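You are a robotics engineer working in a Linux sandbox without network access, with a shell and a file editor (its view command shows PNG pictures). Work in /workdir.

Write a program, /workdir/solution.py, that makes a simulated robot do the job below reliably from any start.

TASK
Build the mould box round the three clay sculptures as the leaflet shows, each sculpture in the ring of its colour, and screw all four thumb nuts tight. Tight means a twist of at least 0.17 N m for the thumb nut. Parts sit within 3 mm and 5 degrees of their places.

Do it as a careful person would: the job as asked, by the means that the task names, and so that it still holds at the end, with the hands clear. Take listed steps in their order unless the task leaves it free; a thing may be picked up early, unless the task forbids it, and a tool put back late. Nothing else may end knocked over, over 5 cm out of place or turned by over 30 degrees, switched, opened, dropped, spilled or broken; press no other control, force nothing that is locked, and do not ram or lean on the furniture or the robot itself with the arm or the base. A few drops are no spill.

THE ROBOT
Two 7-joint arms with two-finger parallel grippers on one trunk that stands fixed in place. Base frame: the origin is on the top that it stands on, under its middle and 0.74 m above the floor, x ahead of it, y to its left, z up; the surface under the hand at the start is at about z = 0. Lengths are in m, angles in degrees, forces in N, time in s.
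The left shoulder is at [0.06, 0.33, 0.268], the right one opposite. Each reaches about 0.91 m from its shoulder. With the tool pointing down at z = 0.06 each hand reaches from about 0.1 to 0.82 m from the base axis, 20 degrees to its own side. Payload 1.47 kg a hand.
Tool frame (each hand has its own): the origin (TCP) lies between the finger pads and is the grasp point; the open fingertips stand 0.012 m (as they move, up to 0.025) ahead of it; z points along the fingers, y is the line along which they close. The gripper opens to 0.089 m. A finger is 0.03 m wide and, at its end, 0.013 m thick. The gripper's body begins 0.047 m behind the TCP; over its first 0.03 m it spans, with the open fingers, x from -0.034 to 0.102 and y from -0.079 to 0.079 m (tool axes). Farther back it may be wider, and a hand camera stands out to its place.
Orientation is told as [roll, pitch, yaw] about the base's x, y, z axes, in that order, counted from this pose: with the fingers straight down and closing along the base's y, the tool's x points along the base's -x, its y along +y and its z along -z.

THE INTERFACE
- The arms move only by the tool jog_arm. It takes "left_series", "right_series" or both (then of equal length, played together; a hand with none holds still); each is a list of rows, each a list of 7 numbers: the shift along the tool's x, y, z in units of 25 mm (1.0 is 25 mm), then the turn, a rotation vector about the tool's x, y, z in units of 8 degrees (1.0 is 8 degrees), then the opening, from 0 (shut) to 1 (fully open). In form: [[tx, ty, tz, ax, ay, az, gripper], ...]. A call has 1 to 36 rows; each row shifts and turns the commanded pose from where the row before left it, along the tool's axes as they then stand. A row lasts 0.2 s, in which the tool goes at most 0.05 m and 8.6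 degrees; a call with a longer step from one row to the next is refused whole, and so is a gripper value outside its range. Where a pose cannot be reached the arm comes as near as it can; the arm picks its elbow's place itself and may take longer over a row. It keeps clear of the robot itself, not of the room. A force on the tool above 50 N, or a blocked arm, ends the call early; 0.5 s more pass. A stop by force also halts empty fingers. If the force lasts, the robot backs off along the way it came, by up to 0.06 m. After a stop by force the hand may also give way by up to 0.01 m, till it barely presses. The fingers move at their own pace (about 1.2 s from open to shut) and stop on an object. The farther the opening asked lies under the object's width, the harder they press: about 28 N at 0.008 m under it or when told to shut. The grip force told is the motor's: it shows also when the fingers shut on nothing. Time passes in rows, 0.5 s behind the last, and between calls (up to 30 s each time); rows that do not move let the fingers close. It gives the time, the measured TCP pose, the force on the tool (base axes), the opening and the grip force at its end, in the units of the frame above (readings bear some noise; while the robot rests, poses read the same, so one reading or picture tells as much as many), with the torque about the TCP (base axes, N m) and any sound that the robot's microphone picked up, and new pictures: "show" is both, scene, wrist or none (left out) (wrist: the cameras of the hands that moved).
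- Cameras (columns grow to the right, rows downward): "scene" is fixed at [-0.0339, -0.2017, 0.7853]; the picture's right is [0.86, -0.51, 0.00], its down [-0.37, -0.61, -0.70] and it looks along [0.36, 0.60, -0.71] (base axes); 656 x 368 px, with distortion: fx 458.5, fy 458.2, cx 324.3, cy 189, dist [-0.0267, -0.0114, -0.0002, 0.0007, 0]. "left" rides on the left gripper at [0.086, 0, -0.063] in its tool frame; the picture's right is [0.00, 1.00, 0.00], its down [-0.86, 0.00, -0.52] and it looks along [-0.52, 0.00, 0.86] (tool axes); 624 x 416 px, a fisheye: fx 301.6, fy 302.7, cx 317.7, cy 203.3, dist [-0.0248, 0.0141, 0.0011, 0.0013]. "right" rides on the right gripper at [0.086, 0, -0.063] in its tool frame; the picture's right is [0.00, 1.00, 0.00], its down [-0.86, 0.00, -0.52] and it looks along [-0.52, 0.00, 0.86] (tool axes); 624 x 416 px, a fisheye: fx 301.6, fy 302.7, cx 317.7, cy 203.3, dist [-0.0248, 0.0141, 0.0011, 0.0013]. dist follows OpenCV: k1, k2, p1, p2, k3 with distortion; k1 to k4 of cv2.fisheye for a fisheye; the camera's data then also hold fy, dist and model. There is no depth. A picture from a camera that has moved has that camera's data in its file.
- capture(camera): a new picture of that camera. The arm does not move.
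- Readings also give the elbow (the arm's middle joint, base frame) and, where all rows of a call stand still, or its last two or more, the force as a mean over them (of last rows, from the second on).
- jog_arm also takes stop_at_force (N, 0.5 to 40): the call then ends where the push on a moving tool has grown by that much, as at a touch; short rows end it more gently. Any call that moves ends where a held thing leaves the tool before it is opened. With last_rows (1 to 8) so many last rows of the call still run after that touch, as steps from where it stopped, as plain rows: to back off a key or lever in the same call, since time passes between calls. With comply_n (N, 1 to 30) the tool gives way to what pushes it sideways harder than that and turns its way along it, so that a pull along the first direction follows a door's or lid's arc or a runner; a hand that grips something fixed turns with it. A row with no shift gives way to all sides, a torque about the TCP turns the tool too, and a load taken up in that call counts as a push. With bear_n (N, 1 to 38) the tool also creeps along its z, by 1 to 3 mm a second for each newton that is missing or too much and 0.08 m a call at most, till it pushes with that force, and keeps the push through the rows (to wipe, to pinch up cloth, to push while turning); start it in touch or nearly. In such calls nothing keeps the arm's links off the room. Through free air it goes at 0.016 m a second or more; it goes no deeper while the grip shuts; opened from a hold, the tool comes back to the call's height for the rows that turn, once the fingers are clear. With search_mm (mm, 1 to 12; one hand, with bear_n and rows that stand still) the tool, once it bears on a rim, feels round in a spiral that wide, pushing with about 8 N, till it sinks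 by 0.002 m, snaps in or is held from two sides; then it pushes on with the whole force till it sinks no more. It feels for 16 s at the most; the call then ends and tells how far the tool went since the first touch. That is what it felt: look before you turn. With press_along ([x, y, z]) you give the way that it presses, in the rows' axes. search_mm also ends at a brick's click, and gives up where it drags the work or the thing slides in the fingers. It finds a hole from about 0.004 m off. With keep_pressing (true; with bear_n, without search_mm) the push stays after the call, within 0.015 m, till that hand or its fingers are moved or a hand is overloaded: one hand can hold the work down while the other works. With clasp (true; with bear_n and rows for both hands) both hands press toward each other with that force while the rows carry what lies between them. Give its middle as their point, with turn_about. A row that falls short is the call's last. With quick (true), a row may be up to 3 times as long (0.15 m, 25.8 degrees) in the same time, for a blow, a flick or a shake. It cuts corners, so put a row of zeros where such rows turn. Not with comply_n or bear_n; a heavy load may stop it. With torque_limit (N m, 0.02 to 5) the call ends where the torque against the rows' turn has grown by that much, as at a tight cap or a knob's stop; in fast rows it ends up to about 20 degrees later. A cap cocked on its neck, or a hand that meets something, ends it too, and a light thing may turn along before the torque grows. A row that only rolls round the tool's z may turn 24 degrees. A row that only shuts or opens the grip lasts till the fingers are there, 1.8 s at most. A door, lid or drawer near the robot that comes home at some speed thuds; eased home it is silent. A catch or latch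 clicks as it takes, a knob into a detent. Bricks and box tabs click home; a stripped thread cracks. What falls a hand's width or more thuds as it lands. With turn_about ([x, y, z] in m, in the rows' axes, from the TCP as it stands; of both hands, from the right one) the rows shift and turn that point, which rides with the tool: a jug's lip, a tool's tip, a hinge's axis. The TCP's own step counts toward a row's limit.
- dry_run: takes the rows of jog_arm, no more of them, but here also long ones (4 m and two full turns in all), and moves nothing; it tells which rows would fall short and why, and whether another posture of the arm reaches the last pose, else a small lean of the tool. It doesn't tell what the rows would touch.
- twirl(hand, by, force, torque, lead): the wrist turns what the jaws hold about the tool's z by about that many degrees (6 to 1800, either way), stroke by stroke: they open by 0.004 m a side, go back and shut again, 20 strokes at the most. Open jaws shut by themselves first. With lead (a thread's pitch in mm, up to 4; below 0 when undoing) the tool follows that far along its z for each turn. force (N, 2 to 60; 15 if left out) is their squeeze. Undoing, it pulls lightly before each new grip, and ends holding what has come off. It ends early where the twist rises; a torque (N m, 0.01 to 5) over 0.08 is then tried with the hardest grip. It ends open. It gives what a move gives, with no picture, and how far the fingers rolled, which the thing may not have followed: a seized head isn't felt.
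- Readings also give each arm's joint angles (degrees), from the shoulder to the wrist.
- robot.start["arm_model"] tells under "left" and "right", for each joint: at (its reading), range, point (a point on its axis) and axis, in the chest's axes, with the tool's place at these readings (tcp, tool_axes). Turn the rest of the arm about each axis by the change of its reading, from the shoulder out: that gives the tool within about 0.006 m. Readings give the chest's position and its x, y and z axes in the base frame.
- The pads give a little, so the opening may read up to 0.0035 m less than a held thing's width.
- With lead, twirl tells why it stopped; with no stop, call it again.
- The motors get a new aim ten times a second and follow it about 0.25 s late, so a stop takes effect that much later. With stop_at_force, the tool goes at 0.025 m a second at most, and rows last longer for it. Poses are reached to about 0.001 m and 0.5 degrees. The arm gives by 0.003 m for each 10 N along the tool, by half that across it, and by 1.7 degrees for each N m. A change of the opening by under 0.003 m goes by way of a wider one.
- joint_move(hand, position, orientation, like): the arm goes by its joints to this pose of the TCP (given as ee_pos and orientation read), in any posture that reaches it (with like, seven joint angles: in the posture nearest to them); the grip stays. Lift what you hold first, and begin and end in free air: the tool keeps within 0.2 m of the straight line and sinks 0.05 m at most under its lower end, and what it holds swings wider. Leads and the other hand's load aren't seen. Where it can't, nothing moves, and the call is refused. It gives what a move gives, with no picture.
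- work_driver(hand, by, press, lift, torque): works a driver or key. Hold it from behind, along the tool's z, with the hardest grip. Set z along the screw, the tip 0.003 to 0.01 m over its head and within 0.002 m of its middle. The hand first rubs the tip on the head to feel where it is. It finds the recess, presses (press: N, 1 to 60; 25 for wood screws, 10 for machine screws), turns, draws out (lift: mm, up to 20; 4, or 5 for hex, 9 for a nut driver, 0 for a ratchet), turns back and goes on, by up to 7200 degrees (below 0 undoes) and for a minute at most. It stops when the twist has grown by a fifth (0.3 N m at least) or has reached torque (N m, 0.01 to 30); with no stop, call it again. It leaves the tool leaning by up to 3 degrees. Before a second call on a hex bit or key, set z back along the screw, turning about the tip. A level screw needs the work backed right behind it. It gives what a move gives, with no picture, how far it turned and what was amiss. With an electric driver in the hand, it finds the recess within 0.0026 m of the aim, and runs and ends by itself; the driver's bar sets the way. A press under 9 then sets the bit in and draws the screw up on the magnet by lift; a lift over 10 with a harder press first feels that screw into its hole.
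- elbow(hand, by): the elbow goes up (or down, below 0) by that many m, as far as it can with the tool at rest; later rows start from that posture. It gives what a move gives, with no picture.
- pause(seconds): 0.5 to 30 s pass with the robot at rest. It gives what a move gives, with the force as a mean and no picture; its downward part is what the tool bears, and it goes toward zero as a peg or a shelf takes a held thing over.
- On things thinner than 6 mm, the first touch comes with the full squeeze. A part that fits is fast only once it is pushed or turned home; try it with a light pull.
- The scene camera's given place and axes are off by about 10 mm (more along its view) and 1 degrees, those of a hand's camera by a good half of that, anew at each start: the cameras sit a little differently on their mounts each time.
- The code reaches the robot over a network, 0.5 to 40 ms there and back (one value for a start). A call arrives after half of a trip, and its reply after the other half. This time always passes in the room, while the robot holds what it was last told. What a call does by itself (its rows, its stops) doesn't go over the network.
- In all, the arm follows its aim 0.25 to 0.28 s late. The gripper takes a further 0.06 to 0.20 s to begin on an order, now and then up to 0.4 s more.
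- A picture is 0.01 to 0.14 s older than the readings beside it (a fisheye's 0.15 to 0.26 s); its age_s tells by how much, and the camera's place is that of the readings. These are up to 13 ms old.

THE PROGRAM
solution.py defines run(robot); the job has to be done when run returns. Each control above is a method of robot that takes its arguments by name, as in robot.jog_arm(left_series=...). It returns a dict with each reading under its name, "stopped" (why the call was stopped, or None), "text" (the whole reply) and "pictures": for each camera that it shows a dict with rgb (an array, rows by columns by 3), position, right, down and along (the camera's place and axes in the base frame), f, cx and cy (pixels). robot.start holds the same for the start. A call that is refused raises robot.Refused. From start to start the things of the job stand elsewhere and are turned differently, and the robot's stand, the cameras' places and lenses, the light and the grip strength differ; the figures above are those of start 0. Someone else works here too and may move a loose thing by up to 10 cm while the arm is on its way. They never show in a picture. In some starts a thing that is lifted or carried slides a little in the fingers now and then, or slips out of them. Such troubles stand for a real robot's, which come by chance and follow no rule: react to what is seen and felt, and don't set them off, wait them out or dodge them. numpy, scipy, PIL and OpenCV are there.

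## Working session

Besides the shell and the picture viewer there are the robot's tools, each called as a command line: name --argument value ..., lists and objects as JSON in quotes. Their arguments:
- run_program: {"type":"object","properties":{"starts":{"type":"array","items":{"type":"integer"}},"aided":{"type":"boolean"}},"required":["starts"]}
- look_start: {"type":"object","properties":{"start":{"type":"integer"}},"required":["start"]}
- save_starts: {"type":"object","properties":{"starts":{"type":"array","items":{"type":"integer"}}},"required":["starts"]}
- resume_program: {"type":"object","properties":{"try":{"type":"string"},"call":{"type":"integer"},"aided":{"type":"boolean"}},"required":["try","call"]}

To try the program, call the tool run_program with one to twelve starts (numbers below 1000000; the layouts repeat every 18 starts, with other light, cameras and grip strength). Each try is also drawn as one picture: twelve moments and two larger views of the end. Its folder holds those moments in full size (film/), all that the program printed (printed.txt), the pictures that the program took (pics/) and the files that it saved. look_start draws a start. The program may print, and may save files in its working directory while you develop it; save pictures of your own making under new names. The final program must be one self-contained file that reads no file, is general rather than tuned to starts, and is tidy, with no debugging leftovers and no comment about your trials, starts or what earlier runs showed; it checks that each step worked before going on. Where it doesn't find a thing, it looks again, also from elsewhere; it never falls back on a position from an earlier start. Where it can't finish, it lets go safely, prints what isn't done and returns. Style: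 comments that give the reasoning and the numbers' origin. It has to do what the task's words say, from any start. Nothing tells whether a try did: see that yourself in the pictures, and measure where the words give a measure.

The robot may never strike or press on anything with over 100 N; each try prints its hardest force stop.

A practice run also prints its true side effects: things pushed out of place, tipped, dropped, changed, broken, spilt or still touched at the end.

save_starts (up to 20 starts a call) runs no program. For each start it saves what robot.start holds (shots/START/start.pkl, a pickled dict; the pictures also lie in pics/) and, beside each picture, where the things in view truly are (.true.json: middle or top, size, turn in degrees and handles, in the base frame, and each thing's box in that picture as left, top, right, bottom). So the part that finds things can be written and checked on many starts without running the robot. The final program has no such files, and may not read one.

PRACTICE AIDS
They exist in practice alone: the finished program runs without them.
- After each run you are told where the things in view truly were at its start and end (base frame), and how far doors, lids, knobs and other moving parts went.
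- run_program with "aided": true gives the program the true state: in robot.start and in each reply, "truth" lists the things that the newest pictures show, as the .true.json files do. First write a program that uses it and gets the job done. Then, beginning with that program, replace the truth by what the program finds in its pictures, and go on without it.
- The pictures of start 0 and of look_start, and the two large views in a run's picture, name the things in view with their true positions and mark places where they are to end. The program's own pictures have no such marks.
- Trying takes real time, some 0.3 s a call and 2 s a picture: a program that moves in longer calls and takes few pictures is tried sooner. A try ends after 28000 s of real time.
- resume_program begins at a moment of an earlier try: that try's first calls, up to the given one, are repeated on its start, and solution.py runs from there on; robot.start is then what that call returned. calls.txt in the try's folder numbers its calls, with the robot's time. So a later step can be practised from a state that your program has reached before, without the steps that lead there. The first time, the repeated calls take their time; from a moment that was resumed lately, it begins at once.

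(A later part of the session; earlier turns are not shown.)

```bash
cd /workdir/dev; cat spy.py; echo -----; cat drops.py; echo -----; cat x2.py; echo ----; cat t15.py; echo ----; cat t16.py; echo ---; cat vt.py; cat res.py
```

```text
import pickle as _pk, time as _time, traceback as _tb
np.set_printoptions(suppress=True, precision=2, linewidth=220, legacy='1.25')
_log = open('log.txt', 'w'); _looks = open('looks.pkl', 'wb')
def log(*a): print(*a, file=_log, flush=True)
NAMES={'mould box base':BASE,'clay cottage':COTTAGE,'clay pumpkin':PUMPKIN,'clay acorn':ACORN,'corner post':POST,'short wall':SHORT_WALL,'long wall':LONG_WALL,'clamp frame':FRAME,'pouring funnel':FUNNEL,'depth pin':PIN,'thumb nut':NUT}
class Spy:
    def __init__(s, robot): s.r = robot; s.start = robot.start; s.Refused = robot.Refused; s.n = 0; s.truth = None; s.clock = 0
    def __getattr__(s, name):
        f = getattr(s.r, name)
        def call(**k):
            r = f(**k); s.n += 1
            if name == 'capture': s.truth = r.get('truth'); s.pic = r['pictures'][k['camera']]; log(f'  #{s.n} capture')
            elif name == 'dry_run':
                if 'every row' not in r['text']: log(f'  #{s.n} dry', r['text'][:230].replace('\n', ' | '))
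            else:
                side = k.get('hand') or ('right' if 'right_series' in k else 'left'); s.clock = r['clock']
                o = ' '.join((f'{a[0].upper()}{len(b)}' if a.endswith('series') else f'{a[:6]}={b}') for a, b in k.items() if a != 'press_along')
                g = lambda key: np.array(r[side + '_' + key])
                log(f'  #{s.n} {r["clock"]:.0f}s {name[:5]} {o} p{(g("ee_pos")*1000).round(1)} o{g("orientation")} F{np.array(r.get(side+"_mean force", g("ft_force"))).round(1)} T{g("wrist_torque")[2]} w{g("gripper_width")*1000:.1f}',
                    ('STOP ' + r['stopped'].split('; the comm')[0].replace('the force on the tool changed by as much as was asked','force').replace('stopped in ','').replace('(left hand)','')) if r['stopped'] else '',
                    {a: b for a, b in r.items() if a not in ('stopped', 'text', 'clock', 'pictures', 'truth', 'chest position', 'chest axes', 'stops so far') and a.split('_', 1)[-1] not in ('ee_pos', 'orientation', 'ft_force', 'wrist_torque', 'gripper_width', 'gripper_force', 'joint angles', 'elbow', 'mean force') and 'joints allow' not in a and not a.startswith('stopped in')} or '')
            return r
        return call
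SPY = None; JOB = None
def desc(kind, T):
    P = apply(T, kind.surface); mid = apply(T, (kind.surface.min(0) + kind.surface.max(0)) / 2)
    s = f'{kind.name} {mid.round(1)} yaw {yaw_of(T):.1f} tilt {tilt_of(T):.1f}'
    ts = [t for t in SPY.truth or [] if NAMES.get(t['name']) is kind]
    if ts:
        t = min(ts, key=lambda t: norm(np.array(t['centre']) * 1000 - mid)); e = mid - np.array(t['centre']) * 1000
        s += f' | err {e.round(1)} yaw {t["yaw"]} tilt {t["tilt"]}' if kind is not NUT or norm(e) < 20 else ''
    return s
def wrapm(cls, name, after=None, before=None):
    f = getattr(cls, name)
    def g(self, *a, **k):
        if before: before(self, *a, **k)
        r = f(self, *a, **k)
        if after: after(r, self, *a, **k)
        return r
    setattr(cls, name, g)
_fit = fit; LAST = []
def fit(*a, **k):
    r = _fit(*a, **k); LAST.append(r); del LAST[:-40]; return r
def _looked(v, hand):
    v.n = SPY.n
    _pk.dump(dict(n=SPY.n, tool=v.tool, opening=v.opening, mount=hand.mount, truth=SPY.truth, things=[(t.kind.name, place_of(t) if t.known else None, t.carrier.kind.name if t.carrier else None) for t in JOB.scene.things]), _looks); _looks.flush()
wrapm(Hand, 'look', _looked)
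sup = lambda f: f'{f.support:.2f}/{f.points}'
wrapm(Scene, 'refit', lambda r, s, views, t, *a, **k: log('refit', r, sup(LAST[-1]), desc(t.kind, LAST[-1].pose)))
wrapm(Scene, 'find', lambda r, s, views, t: log('find', r, [sup(f) for f in LAST[-4:]], desc(t.kind, place_of(t)) if r else t.kind.name))
wrapm(Scene, 'hunt', lambda r, s, views, t: log('HUNT', r, [sup(f) for f in LAST[-4:]], desc(t.kind, place_of(t)) if r else [(x['centre'], x['tilt']) for x in SPY.truth or [] if NAMES.get(x['name']) is t.kind]))
wrapm(Job, 'confirm', lambda r, j, views, p, seat, *a, **k: log('confirm', r, sup(LAST[-1]), 'off', (apply(LAST[-1].pose, p.kind.middle) - apply(place_of(seat), p.kind.middle)).round(1), desc(p.kind, place_of(seat))))
def _held(r, j, p, held, seat, *a):
    d = r @ inverse(held); log('held', [sup(f) for f in LAST[-33:-32] + LAST[-4:]], 'moved', (r[:3, 3] - held[:3, 3]).round(1), turn_vector(d[:3, :3]).round(1), desc(p.kind, j.hand.pose @ r))
wrapm(Job, 'carry', _held)
wrapm(Job, 'choose', lambda r, j, p, seats: log(f'PLAN {p.kind.name} cost {r.cost:.1f}', 'goal' if any(r.seat is s for s in seats) else f'REST tilt {tilt_of(place_of(r.seat)):.0f}', j.hand.polar(place_of(p) @ r.grasp.tool).round(), j.hand.polar(place_of(r.seat) @ r.grasp.tool).round()))
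wrapm(Job, 'insert', lambda r, j, p, held, seat, *a: log('INSERTED', p.kind.name, r, (apply(j.hand.pose @ held, p.kind.middle) - apply(place_of(seat), p.kind.middle)).round(1)))
wrapm(Job, 'prepare', lambda r, j: log('mount', j.hand.mount[:3, 3], turn_vector(j.hand.mount[:3, :3])))
wrapm(Hand, 'feel', lambda r, h, *a, **k: r or log('     miss', (h.pose[:3, 3] - a[-1][:3, 3]).round(1), turn_vector(h.pose[:3, :3] @ a[-1][:3, :3].T).round(1)))
wrapm(Job, 'stroke_ends', lambda r, j: log('stroke ends', r))
wrapm(Job, 'fit_part', lambda r, j, p, seats, *a: log(f'DONE {r is not None} {p.kind.name} {SPY.clock:.0f}s cpu {_time.process_time():.0f}'))
_drags = drags
def drags(*a):
    r = _drags(*a); log('PLAN drags', len(r), r and (r[0][0][:3, 3], r[0][1])); return r
wrapm(Setback, '__init__', lambda r, e, *a: log('SETBACK', *a))
wrapm(Job, '__init__', lambda r, j, robot: globals().update(JOB=j))
_run = run
def run(robot):
    global SPY
    SPY = Spy(robot)
    try: _run(SPY)
    except StopIteration: print('test over')
    except Exception: log(_tb.format_exc()); print(_tb.format_exc()[-400:])
-----


# practice harness: let go of chosen parts on the way, to exercise the recovery
_rng = None; ARMED = False; DROPPED = set()
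def _arm(j, p, held, seat):
    global ARMED, _rng
    _rng = _rng or np.random.default_rng(int(abs(SPY.start['left_ee_pos'][0]) * 1e5) + SALT)
    if id(p) not in DROPPED and TODO.get(p.kind, 0) > 0: DROPPED.add(id(p)); TODO[p.kind] -= 1; ARMED = True
wrapm(Job, 'carry', None, _arm)
_go = Hand.go
def _dropping(h, path, still=0):
    global ARMED
    if not ARMED: return _go(h, path, still)
    ARMED = False; k = int(_rng.integers(0, max(min(len(path) - 1, 15), 1))); part = path[:min(k + 4, 36)]; rows = h.rows(part, h.aim)
    for r in rows[k:]: r[6] = min(1, (h.opening + 16) / 89)
    h.note(h.robot.jog_arm(left_series=rows)); h.aim = h.pose; h.set_grip(0)
    raise Setback(f'DROP at row {k}/{len(path)} {path[k][:3, 3].round()}')
Hand.go = _dropping
_fill = Job.fill
def _filling(j, kind, *a):
    if kind in SKIP: return
    _fill(j, kind, *a)
    if kind is LASTKIND: raise StopIteration
Job.fill = _filling
-----


def run(robot):
    j = Job(robot); idle, hand = j.idle, j.hand
    idle.follow(idle.way(idle.aim, idle.from_polar(np.array([330, -45, 350, -90, 0, 0, 0])), 200))
    hand.go(hand.way(hand.aim, hand_pose((300, 220, 330), 90), 200))
    def st(tag): print(tag, idle.pose[:3, 3].round(), idle.read("joint angles"), (idle.read("elbow") * 1000).round())
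    st('parked')
    for at, heading in (((300, 60, 300), 0), ((330, 60, 300), -30)):
        R = lambda yaw, back=0: pose(at, heading) @ hand_pose((0, -back, 0), yaw, 90 * X)
        try:
            idle.go(idle.way(idle.aim, R(180, 80), 180)); st('staged')
            idle.go(straight(idle.aim, R(180)), still=3); st('there'); print('miss', (idle.pose[:3, 3] - at).round(1), turn_vector(idle.pose[:3, :3] @ R(180)[:3, :3].T).round(1))
            for sign in (1, -1):
                print(sign, [a for a in range(60, 271, 15) if idle.can_follow([idle.aim @ pose(yaw=sign * b) for b in range(15, a + 1, 15)])])
            idle.go(straight(idle.aim, R(90)), still=3); st('camera down'); print('miss', (idle.pose[:3, 3] - at).round(1), turn_vector(idle.pose[:3, :3] @ R(90)[:3, :3].T).round(1))
            robot.capture(camera='scene')
            idle.go(straight(idle.aim, R(90, 80)))
            idle.go(idle.way(idle.aim, idle.from_polar(np.array([330, -45, 350, -90, 0, 0, 0])), 180)); st('parked')
        except Setback as e: print(e); st('x')
----
from vt import *
import sys
# offline planning from a stored look: run n KIND
def job_at(run,n,start):
    rd=pickle.load(open(f'/workdir/shots/{start%18}/start.pkl','rb'))
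    class R:
        start=rd
        def dry_run(s,**k): return {'text':'every row'}
    j=Job(R()); L=looks(run); x=L[n]; th=j.scene.things
    for t,(name,T,c) in zip(th,x['things']):
        if T is None: t.carrier=t.offset=None
        elif c is None: t.put(T)
    for t,(name,T,c) in zip(th,x['things']):
        if T is not None and c: t.put(T,[u for u in th if u.kind.name==c][0])
    ns=[m for m in sorted(L) if m<=n][-7:]; vs=[LV(run,m) for m in ns]; j.scene.bare=(Table(vs).layer("bare", 0) > 0.6).ravel()
    posts = apply(place_of(j.scene.tray), [offset[:3, 3] for kind, offset in TRAY.holds if kind is POST]); j.scene.leaflet=np.array([posts[:, 0].max() + 45, posts[:, 1].mean()])
    return j
def seats_of(j,kind):
    k,carrier,places,lead=[s for s in j.steps() if s[0] is kind][0]
    return [Seat(carrier,T@A,lead) for T in places for A in kind.same]
def show(j,part,seats):
    t=time.time()
    try: p=j.choose(part,seats)
    except Setback as e: print(e,round(time.time()-t,1)); return
    print(part.kind.name,round(p.cost,1),'goal' if any(p.seat is s for s in seats) else f'rest {place_of(p.seat)[:3,3].round()} tilt {tilt_of(place_of(p.seat)):.0f}','w',p.grasp.width,j.hand.polar(place_of(part)@p.grasp.tool).round(),j.hand.polar(place_of(p.seat)@p.grasp.tool).round(),round(time.time()-t,1))
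    return p
if __name__=='__main__':
    run,n,kind=sys.argv[1],int(sys.argv[2]),globals()[sys.argv[3]]
    j=job_at(run,n,int(run.split('start')[1])); part=j.scene.of_kind(kind)[int(sys.argv[4]) if sys.argv[4:] else 0]; seats=seats_of(j,kind)
    for i in range(4):
        p=show(j,part,seats)
        if not p or any(p.seat is s for s in seats): break
        part.put(place_of(p.seat),p.seat.carrier)
----
from vt import *
import sys
def job_of(s):
    rd=pickle.load(open(f'/workdir/shots/{s}/start.pkl','rb'))
    class R:
        start=rd
        def dry_run(s,**k): return {'text':'every row'}
    j=Job(R()); sc=j.scene; tr={}
    for t in json.load(open(f'/workdir/shots/{s}/pics/000_scene.true.json'))['things']:
        tr.setdefault(NAMES[t['name']],[]).append(pose(np.r_[t['centre'][:2],t['foot_top_z'][0]]*1000,t['yaw']))
    sc.base.put(tr[BASE][0])
    for k in (ACORN,PUMPKIN,COTTAGE): sc.of_kind(k)[0].put(tr[k][0])
    sc.tray.put(tr[POST][0]@inverse(TRAY.holds[0][1])); sc.rack.put(tr[SHORT_WALL][0]@inverse(RACK.holds[0][1])); sc.trestle.put(tr[FRAME][0]@inverse(TRESTLE.holds[0][1]))
    posts = apply(place_of(sc.tray), [offset[:3, 3] for kind, offset in TRAY.holds if kind is POST]); sc.leaflet=np.array([posts[:, 0].max() + 45, posts[:, 1].mean()])
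    sc.bare=np.ones(Table.SPOTS.shape[:2],bool).ravel()
    return j
def show(j,part,seats,p,t):
    f=lambda T:'%d'%tilt_of(T@pose(axes=DOWN))
    return f"{p.cost:.0f} {'goal' if any(p.seat is s for s in seats) else 'rest'+('H' if p.seat.carrier else '')+f' t{tilt_of(place_of(p.seat)):.0f}'} {f(place_of(part)@p.grasp.tool)}>{f(place_of(p.seat)@p.grasp.tool)}"+(f' {time.time()-t:.0f}s' if time.time()-t>4 else '')
def upto(j,kind,verbose=False):
    for k,carrier,places,lead in j.steps():
        waiting=j.scene.of_kind(k); seats=[Seat(carrier,T@A,lead) for T in places for A in k.same]
        if k is kind: return waiting[0],seats
        for i,part in enumerate(waiting[:]):
            if verbose:
                t=time.time(); part=min(waiting,key=lambda p:j.effort(k,place_of(p),seats,j.scene.room(p))); waiting.remove(part)
                try: p=j.choose(part,seats)
                except Setback as e: print('   ',e); p=Plan(99,k.grasps[0],seats[0])
                if p.cost>9 or not any(p.seat is s for s in seats): print('   ',k.name,show(j,part,seats,p,t))
                seat=p.seat if any(p.seat is s for s in seats) else seats[0]
            else: seat=seats[0]
            part.put(place_of(seat),seat.carrier); taken=apply(seat.offset,k.middle); seats=[s for s in seats if norm(apply(s.offset,k.middle)-taken)>10]
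def attitudes(kind):
    if kind.tilts: return [turn(t*X) for t in kind.tilts if t or kind is NUT]
    if kind is FRAME: return [np.eye(3),turn(180*X)]
    if kind is POST: return [turn(90*X)@turn(a*Z) for a in (0,90,180,270)]
    return [turn(90*X)]
def drop(j,part,rng,A=None):
    kind=part.kind; a=place_of(part)[:3,3]; b=place_of(j.scene.base)[:3,3]; room=j.scene.room(part); At=attitudes(kind)
    while True:
        T=pose(a+(b-a)*rng.uniform(0,0.7)+rng.normal(0,60,3),rng.uniform(0,360))@pose(axes=At[rng.integers(len(At))] if A is None else A)
        P=apply(T,kind.surface); h=room.height(P)
        if np.ptp(h)<1 and h.max()<20: part.put(shifted(T,(h.max()-P[:,2].min())*Z)); return
def settle(part):
    k,T=part.kind,place_of(part)
    if part.carrier and k.tilts: part.put(place_of(min(JJ.scene.holders(part),key=lambda s:norm(place_of(s)[:3,3]-T[:3,3]))),part.carrier)
    elif k.tilts:
        t=max(t for t in k.tilts if t<=tilt_of(T)+1); ax=unit(np.cross(Z,T[:3,2])+1e-9); m=apply(T,k.middle)
        T=pose(axes=turn(ax*(t-tilt_of(T)))@T[:3,:3]); T=shifted(T,m-apply(T,k.middle)); part.put(shifted(T,-apply(T,k.surface)[:,2].min()*Z))
def solve(j,part,seats):
    global JJ; JJ=j
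    out=[]
    for i in range(6):
        t=time.time()
        try: p=j.choose(part,seats)
        except Setback as e: out.append(f'NONE {time.time()-t:.0f}s'); break
        out.append(show(j,part,seats,p,t))
        if any(p.seat is s for s in seats): break
        part.put(place_of(p.seat),p.seat.carrier); settle(part)
    return out
if __name__=='__main__':
    if sys.argv[1]=='all':
        for s in range(18): print('layout',s); upto(job_of(s),None,True)
    else:
        for name in sys.argv[1].split(','):
            kind=globals()[name]
            for n in eval(sys.argv[2]):
                rng=np.random.default_rng(n); s=n%18; j=job_of(s); part,seats=upto(j,kind); drop(j,part,rng); T=place_of(part)
                print(name,n,apply(T,kind.middle).round(),f't{tilt_of(T):.0f}:',' | '.join(solve(j,part,seats)),flush=True)
---
import pickle,json,glob,time
for f in sorted(glob.glob('/workdir/dev/src/*.py')): exec(compile(open(f).read(),f,'exec'))
from mont import mont
np.set_printoptions(suppress=True,precision=2,linewidth=200)
def mk(cal): return pose(cal[:3],axes=turn(cal[3:6]))
def V(f,mount=np.eye(4)):
    d=pickle.load(open(f,'rb')); v=View(d['pic'],mount,pose(d['p']*1000,axes=d['R']),d['w']*1000); v.truth=d.get('truth'); return v
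def draw(v,items,scale=2,crop=None):
    im=cv2.resize(np.clip(255*(v.rgb[...,::-1]/255)**0.75,0,255).astype(np.uint8),None,fx=scale,fy=scale,interpolation=cv2.INTER_CUBIC)
    for group,T,*bl in items:
        hid=bl[0] if bl else []
        for kind,off in group:
            W=T@off
            for cue,pts,out in kind.features(apply(inverse(W),v.eye),3*v.pixel_size(W[:3,3])):
                P=apply(W,pts); c=v.clear(P,list(hid)+[(k,T@o) for k,o in group if o is not off])
                if not c.any(): continue
                seen,across,found=v.measure(cue,P[c],out[c]@W[:3,:3].T,2.5); uv=v.project(P[c]); r=abs(((uv-seen)*across).sum(1))
                for p,f,rr in zip(uv,found,r):
                    cv2.circle(im,tuple(((p+.5)*scale-.5).round().astype(int)),1,(0,255,0) if f and rr<1.2 else (0,200,255) if f else (0,0,255),-1)
    if crop is not None:
        c=((v.project(np.array(crop[0],float))+.5)*scale).astype(int); h=crop[1]*scale; im=np.pad(im,((h,h),(h,h),(0,0)))[max(c[1],0):max(c[1],0)+2*h,max(c[0],0):max(c[0],0)+2*h]
    return np.ascontiguousarray(im[::-1,::-1])
NAMES={'mould box base':BASE,'clay cottage':COTTAGE,'clay pumpkin':PUMPKIN,'clay acorn':ACORN,'corner post':POST,'short wall':SHORT_WALL,'long wall':LONG_WALL,'clamp frame':FRAME,'pouring funnel':FUNNEL,'depth pin':PIN,'thumb nut':NUT}
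KINDS={k.name:k for k in list(NAMES.values())+[TRAY,RACK,TRESTLE]}
def looks(run):
    d='/workdir/runs/'+run+'/'; f=open(d+'looks.pkl','rb'); L={}
    while True:
        try: x=pickle.load(f); L[x['n']]=x
        except EOFError: break
    return L
_L={}
import os
MOUNTS=pickle.load(open('/workdir/dev/mounts.pkl','rb')) if os.path.exists('/workdir/dev/mounts.pkl') else {}
def LV(run,n,mount=None):
    if run not in _L: _L[run]=looks(run)
    L=_L[run]; x=L[n]; d='/workdir/runs/'+run+'/'
    f=sorted(glob.glob(d+'pics/*_left.png'),key=lambda f:int(f.split('/')[-1].split('_')[0]))[1:][sorted(L).index(n)]
    p=json.load(open(f[:-3]+'json')); p['rgb']=cv2.imread(f)[...,::-1]
    v=View(p,MOUNTS.get(run,L[max(L)]['mount']) if mount is None else mount,x['tool'],x['opening']); v.truth=x['truth']; v.n=n
    v.things=[(KINDS[a],T) for a,T,c in x['things'] if T is not None]
    return v
def true(v,kind,near=None):
    ts=[t for t in v.truth if NAMES.get(t['name']) is kind]
    if not ts: return None
    t=ts[0] if near is None else min(ts,key=lambda t:norm(np.array(t['centre'])*1000-near))
    return pose(np.r_[t['centre'][:2],t['foot_top_z'][0]]*1000,t['yaw'])
# res.py run call : writes /tmp/state.py that restores the scene as of the first look after that call
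from vt import *
import sys
run,n=sys.argv[1],int(sys.argv[2]); L=looks(run); x=L[min(m for m in L if m>=n)]
rd=pickle.load(open(f'/workdir/shots/{int(run.split("start")[1])%18}/start.pkl','rb'))
th=[(a,None if T is None else T.tolist(),c) for a,T,c in x['things']]
open('/tmp/state.py','w').write(f'''
_STATE={th!r}; _MOUNT={x['mount'].tolist()!r}; _TCP={x['tool'][:3,3].tolist()!r}
_RD={ {k:(rd[k].tolist() if hasattr(rd[k],'tolist') else rd[k]) for k in ('arm_model','chest position')}!r}
'''+'''
_init=Job.__init__
def _init2(j,robot):
    robot.start={**_RD,**robot.start}; _init(j,robot)
Job.__init__=_init2
def _prep(j):
    sc=j.scene; j.hand.mount=np.array(_MOUNT)
    for t,(name,T,c) in zip(sc.things,_STATE):
        t.carrier=t.offset=None
        if T is None: t.last_seen=np.array(_TCP)*(1,1,0)
        elif c is None: t.put(np.array(T))
    for level in (0,1):
        for t,(name,T,c) in zip(sc.things,_STATE):
            if T is not None and c and (c=='clamp frame')==level: t.put(np.array(T),[u for u in sc.things if u.kind.name==c][0])
    j.hand.set_grip(60); j.park(); sc.survey(j.overview(0))
Job.prepare=_prep
_fill2=Job.fill
def _fill3(j,kind,carrier,places,lead):
    done=[t for t in j.scene.of_kind(kind) if t.carrier is carrier]
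    places=[T for T in places if all(norm(apply(T,kind.middle)-apply(t.offset,kind.middle))>10 for t in done)]
    of=j.scene.of_kind; j.scene.of_kind=lambda k:[t for t in of(k) if t not in done]
    try: _fill2(j,kind,carrier,places,lead)
    finally: del j.scene.of_kind
Job.fill=_fill3
''')
```

```bash
cd /workdir/runs; for d in $(ls -d 0*); do [ -f $d/log.txt ] || continue; n=$(grep -c "^DONE" $d/log.txt); s=$(grep -nE "left the tool" $d/log.txt | grep -v SETBACK | sed -E 's/^([0-9]+): +#([0-9]+) ([0-9]+)s.*/\1 \3/' | while read l t; do k=$(head -$l $d/log.txt | grep -c "^PLAN"); p=$(head -$l $d/log.txt | grep "^PLAN" | tail -1 | cut -d' ' -f2-3); echo -n "[$k:$p ${t}s] "; done); echo "$d done=$n $s"; done
```

```text
005_start3 done=0 
006_start1 done=0 
008_start1 done=0 
009_start1 done=0 [0: 80s] 
010_start12 done=0 [0: 208s] [0: 432s] 
010_start14 done=0 
010_start4 done=0 [0: 220s] 
011_start12 done=0 
012_start4 done=0 
013_start1 done=0 
013_start3 done=0 
014_start3 done=0 
014_start6 done=0 
015_start1 done=15 [12:long wall 593s] 
015_start3 done=12 
015_start6 done=9 [16:long wall 880s] 
016_start1 done=1 [2:pumpkin cost 118s] 
016_start13 done=18 
016_start3 done=18 [14:thumb nut 801s] 
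016_start6 done=18 [16:thumb nut 941s] 
017_start0 done=0 
017_start2 done=0 
017_start5 done=0 
018_start0 done=1 
018_start2 done=1 
018_start5 done=7 
021_start0 done=8 
021_start5 done=4 
022_start5 done=5 
```

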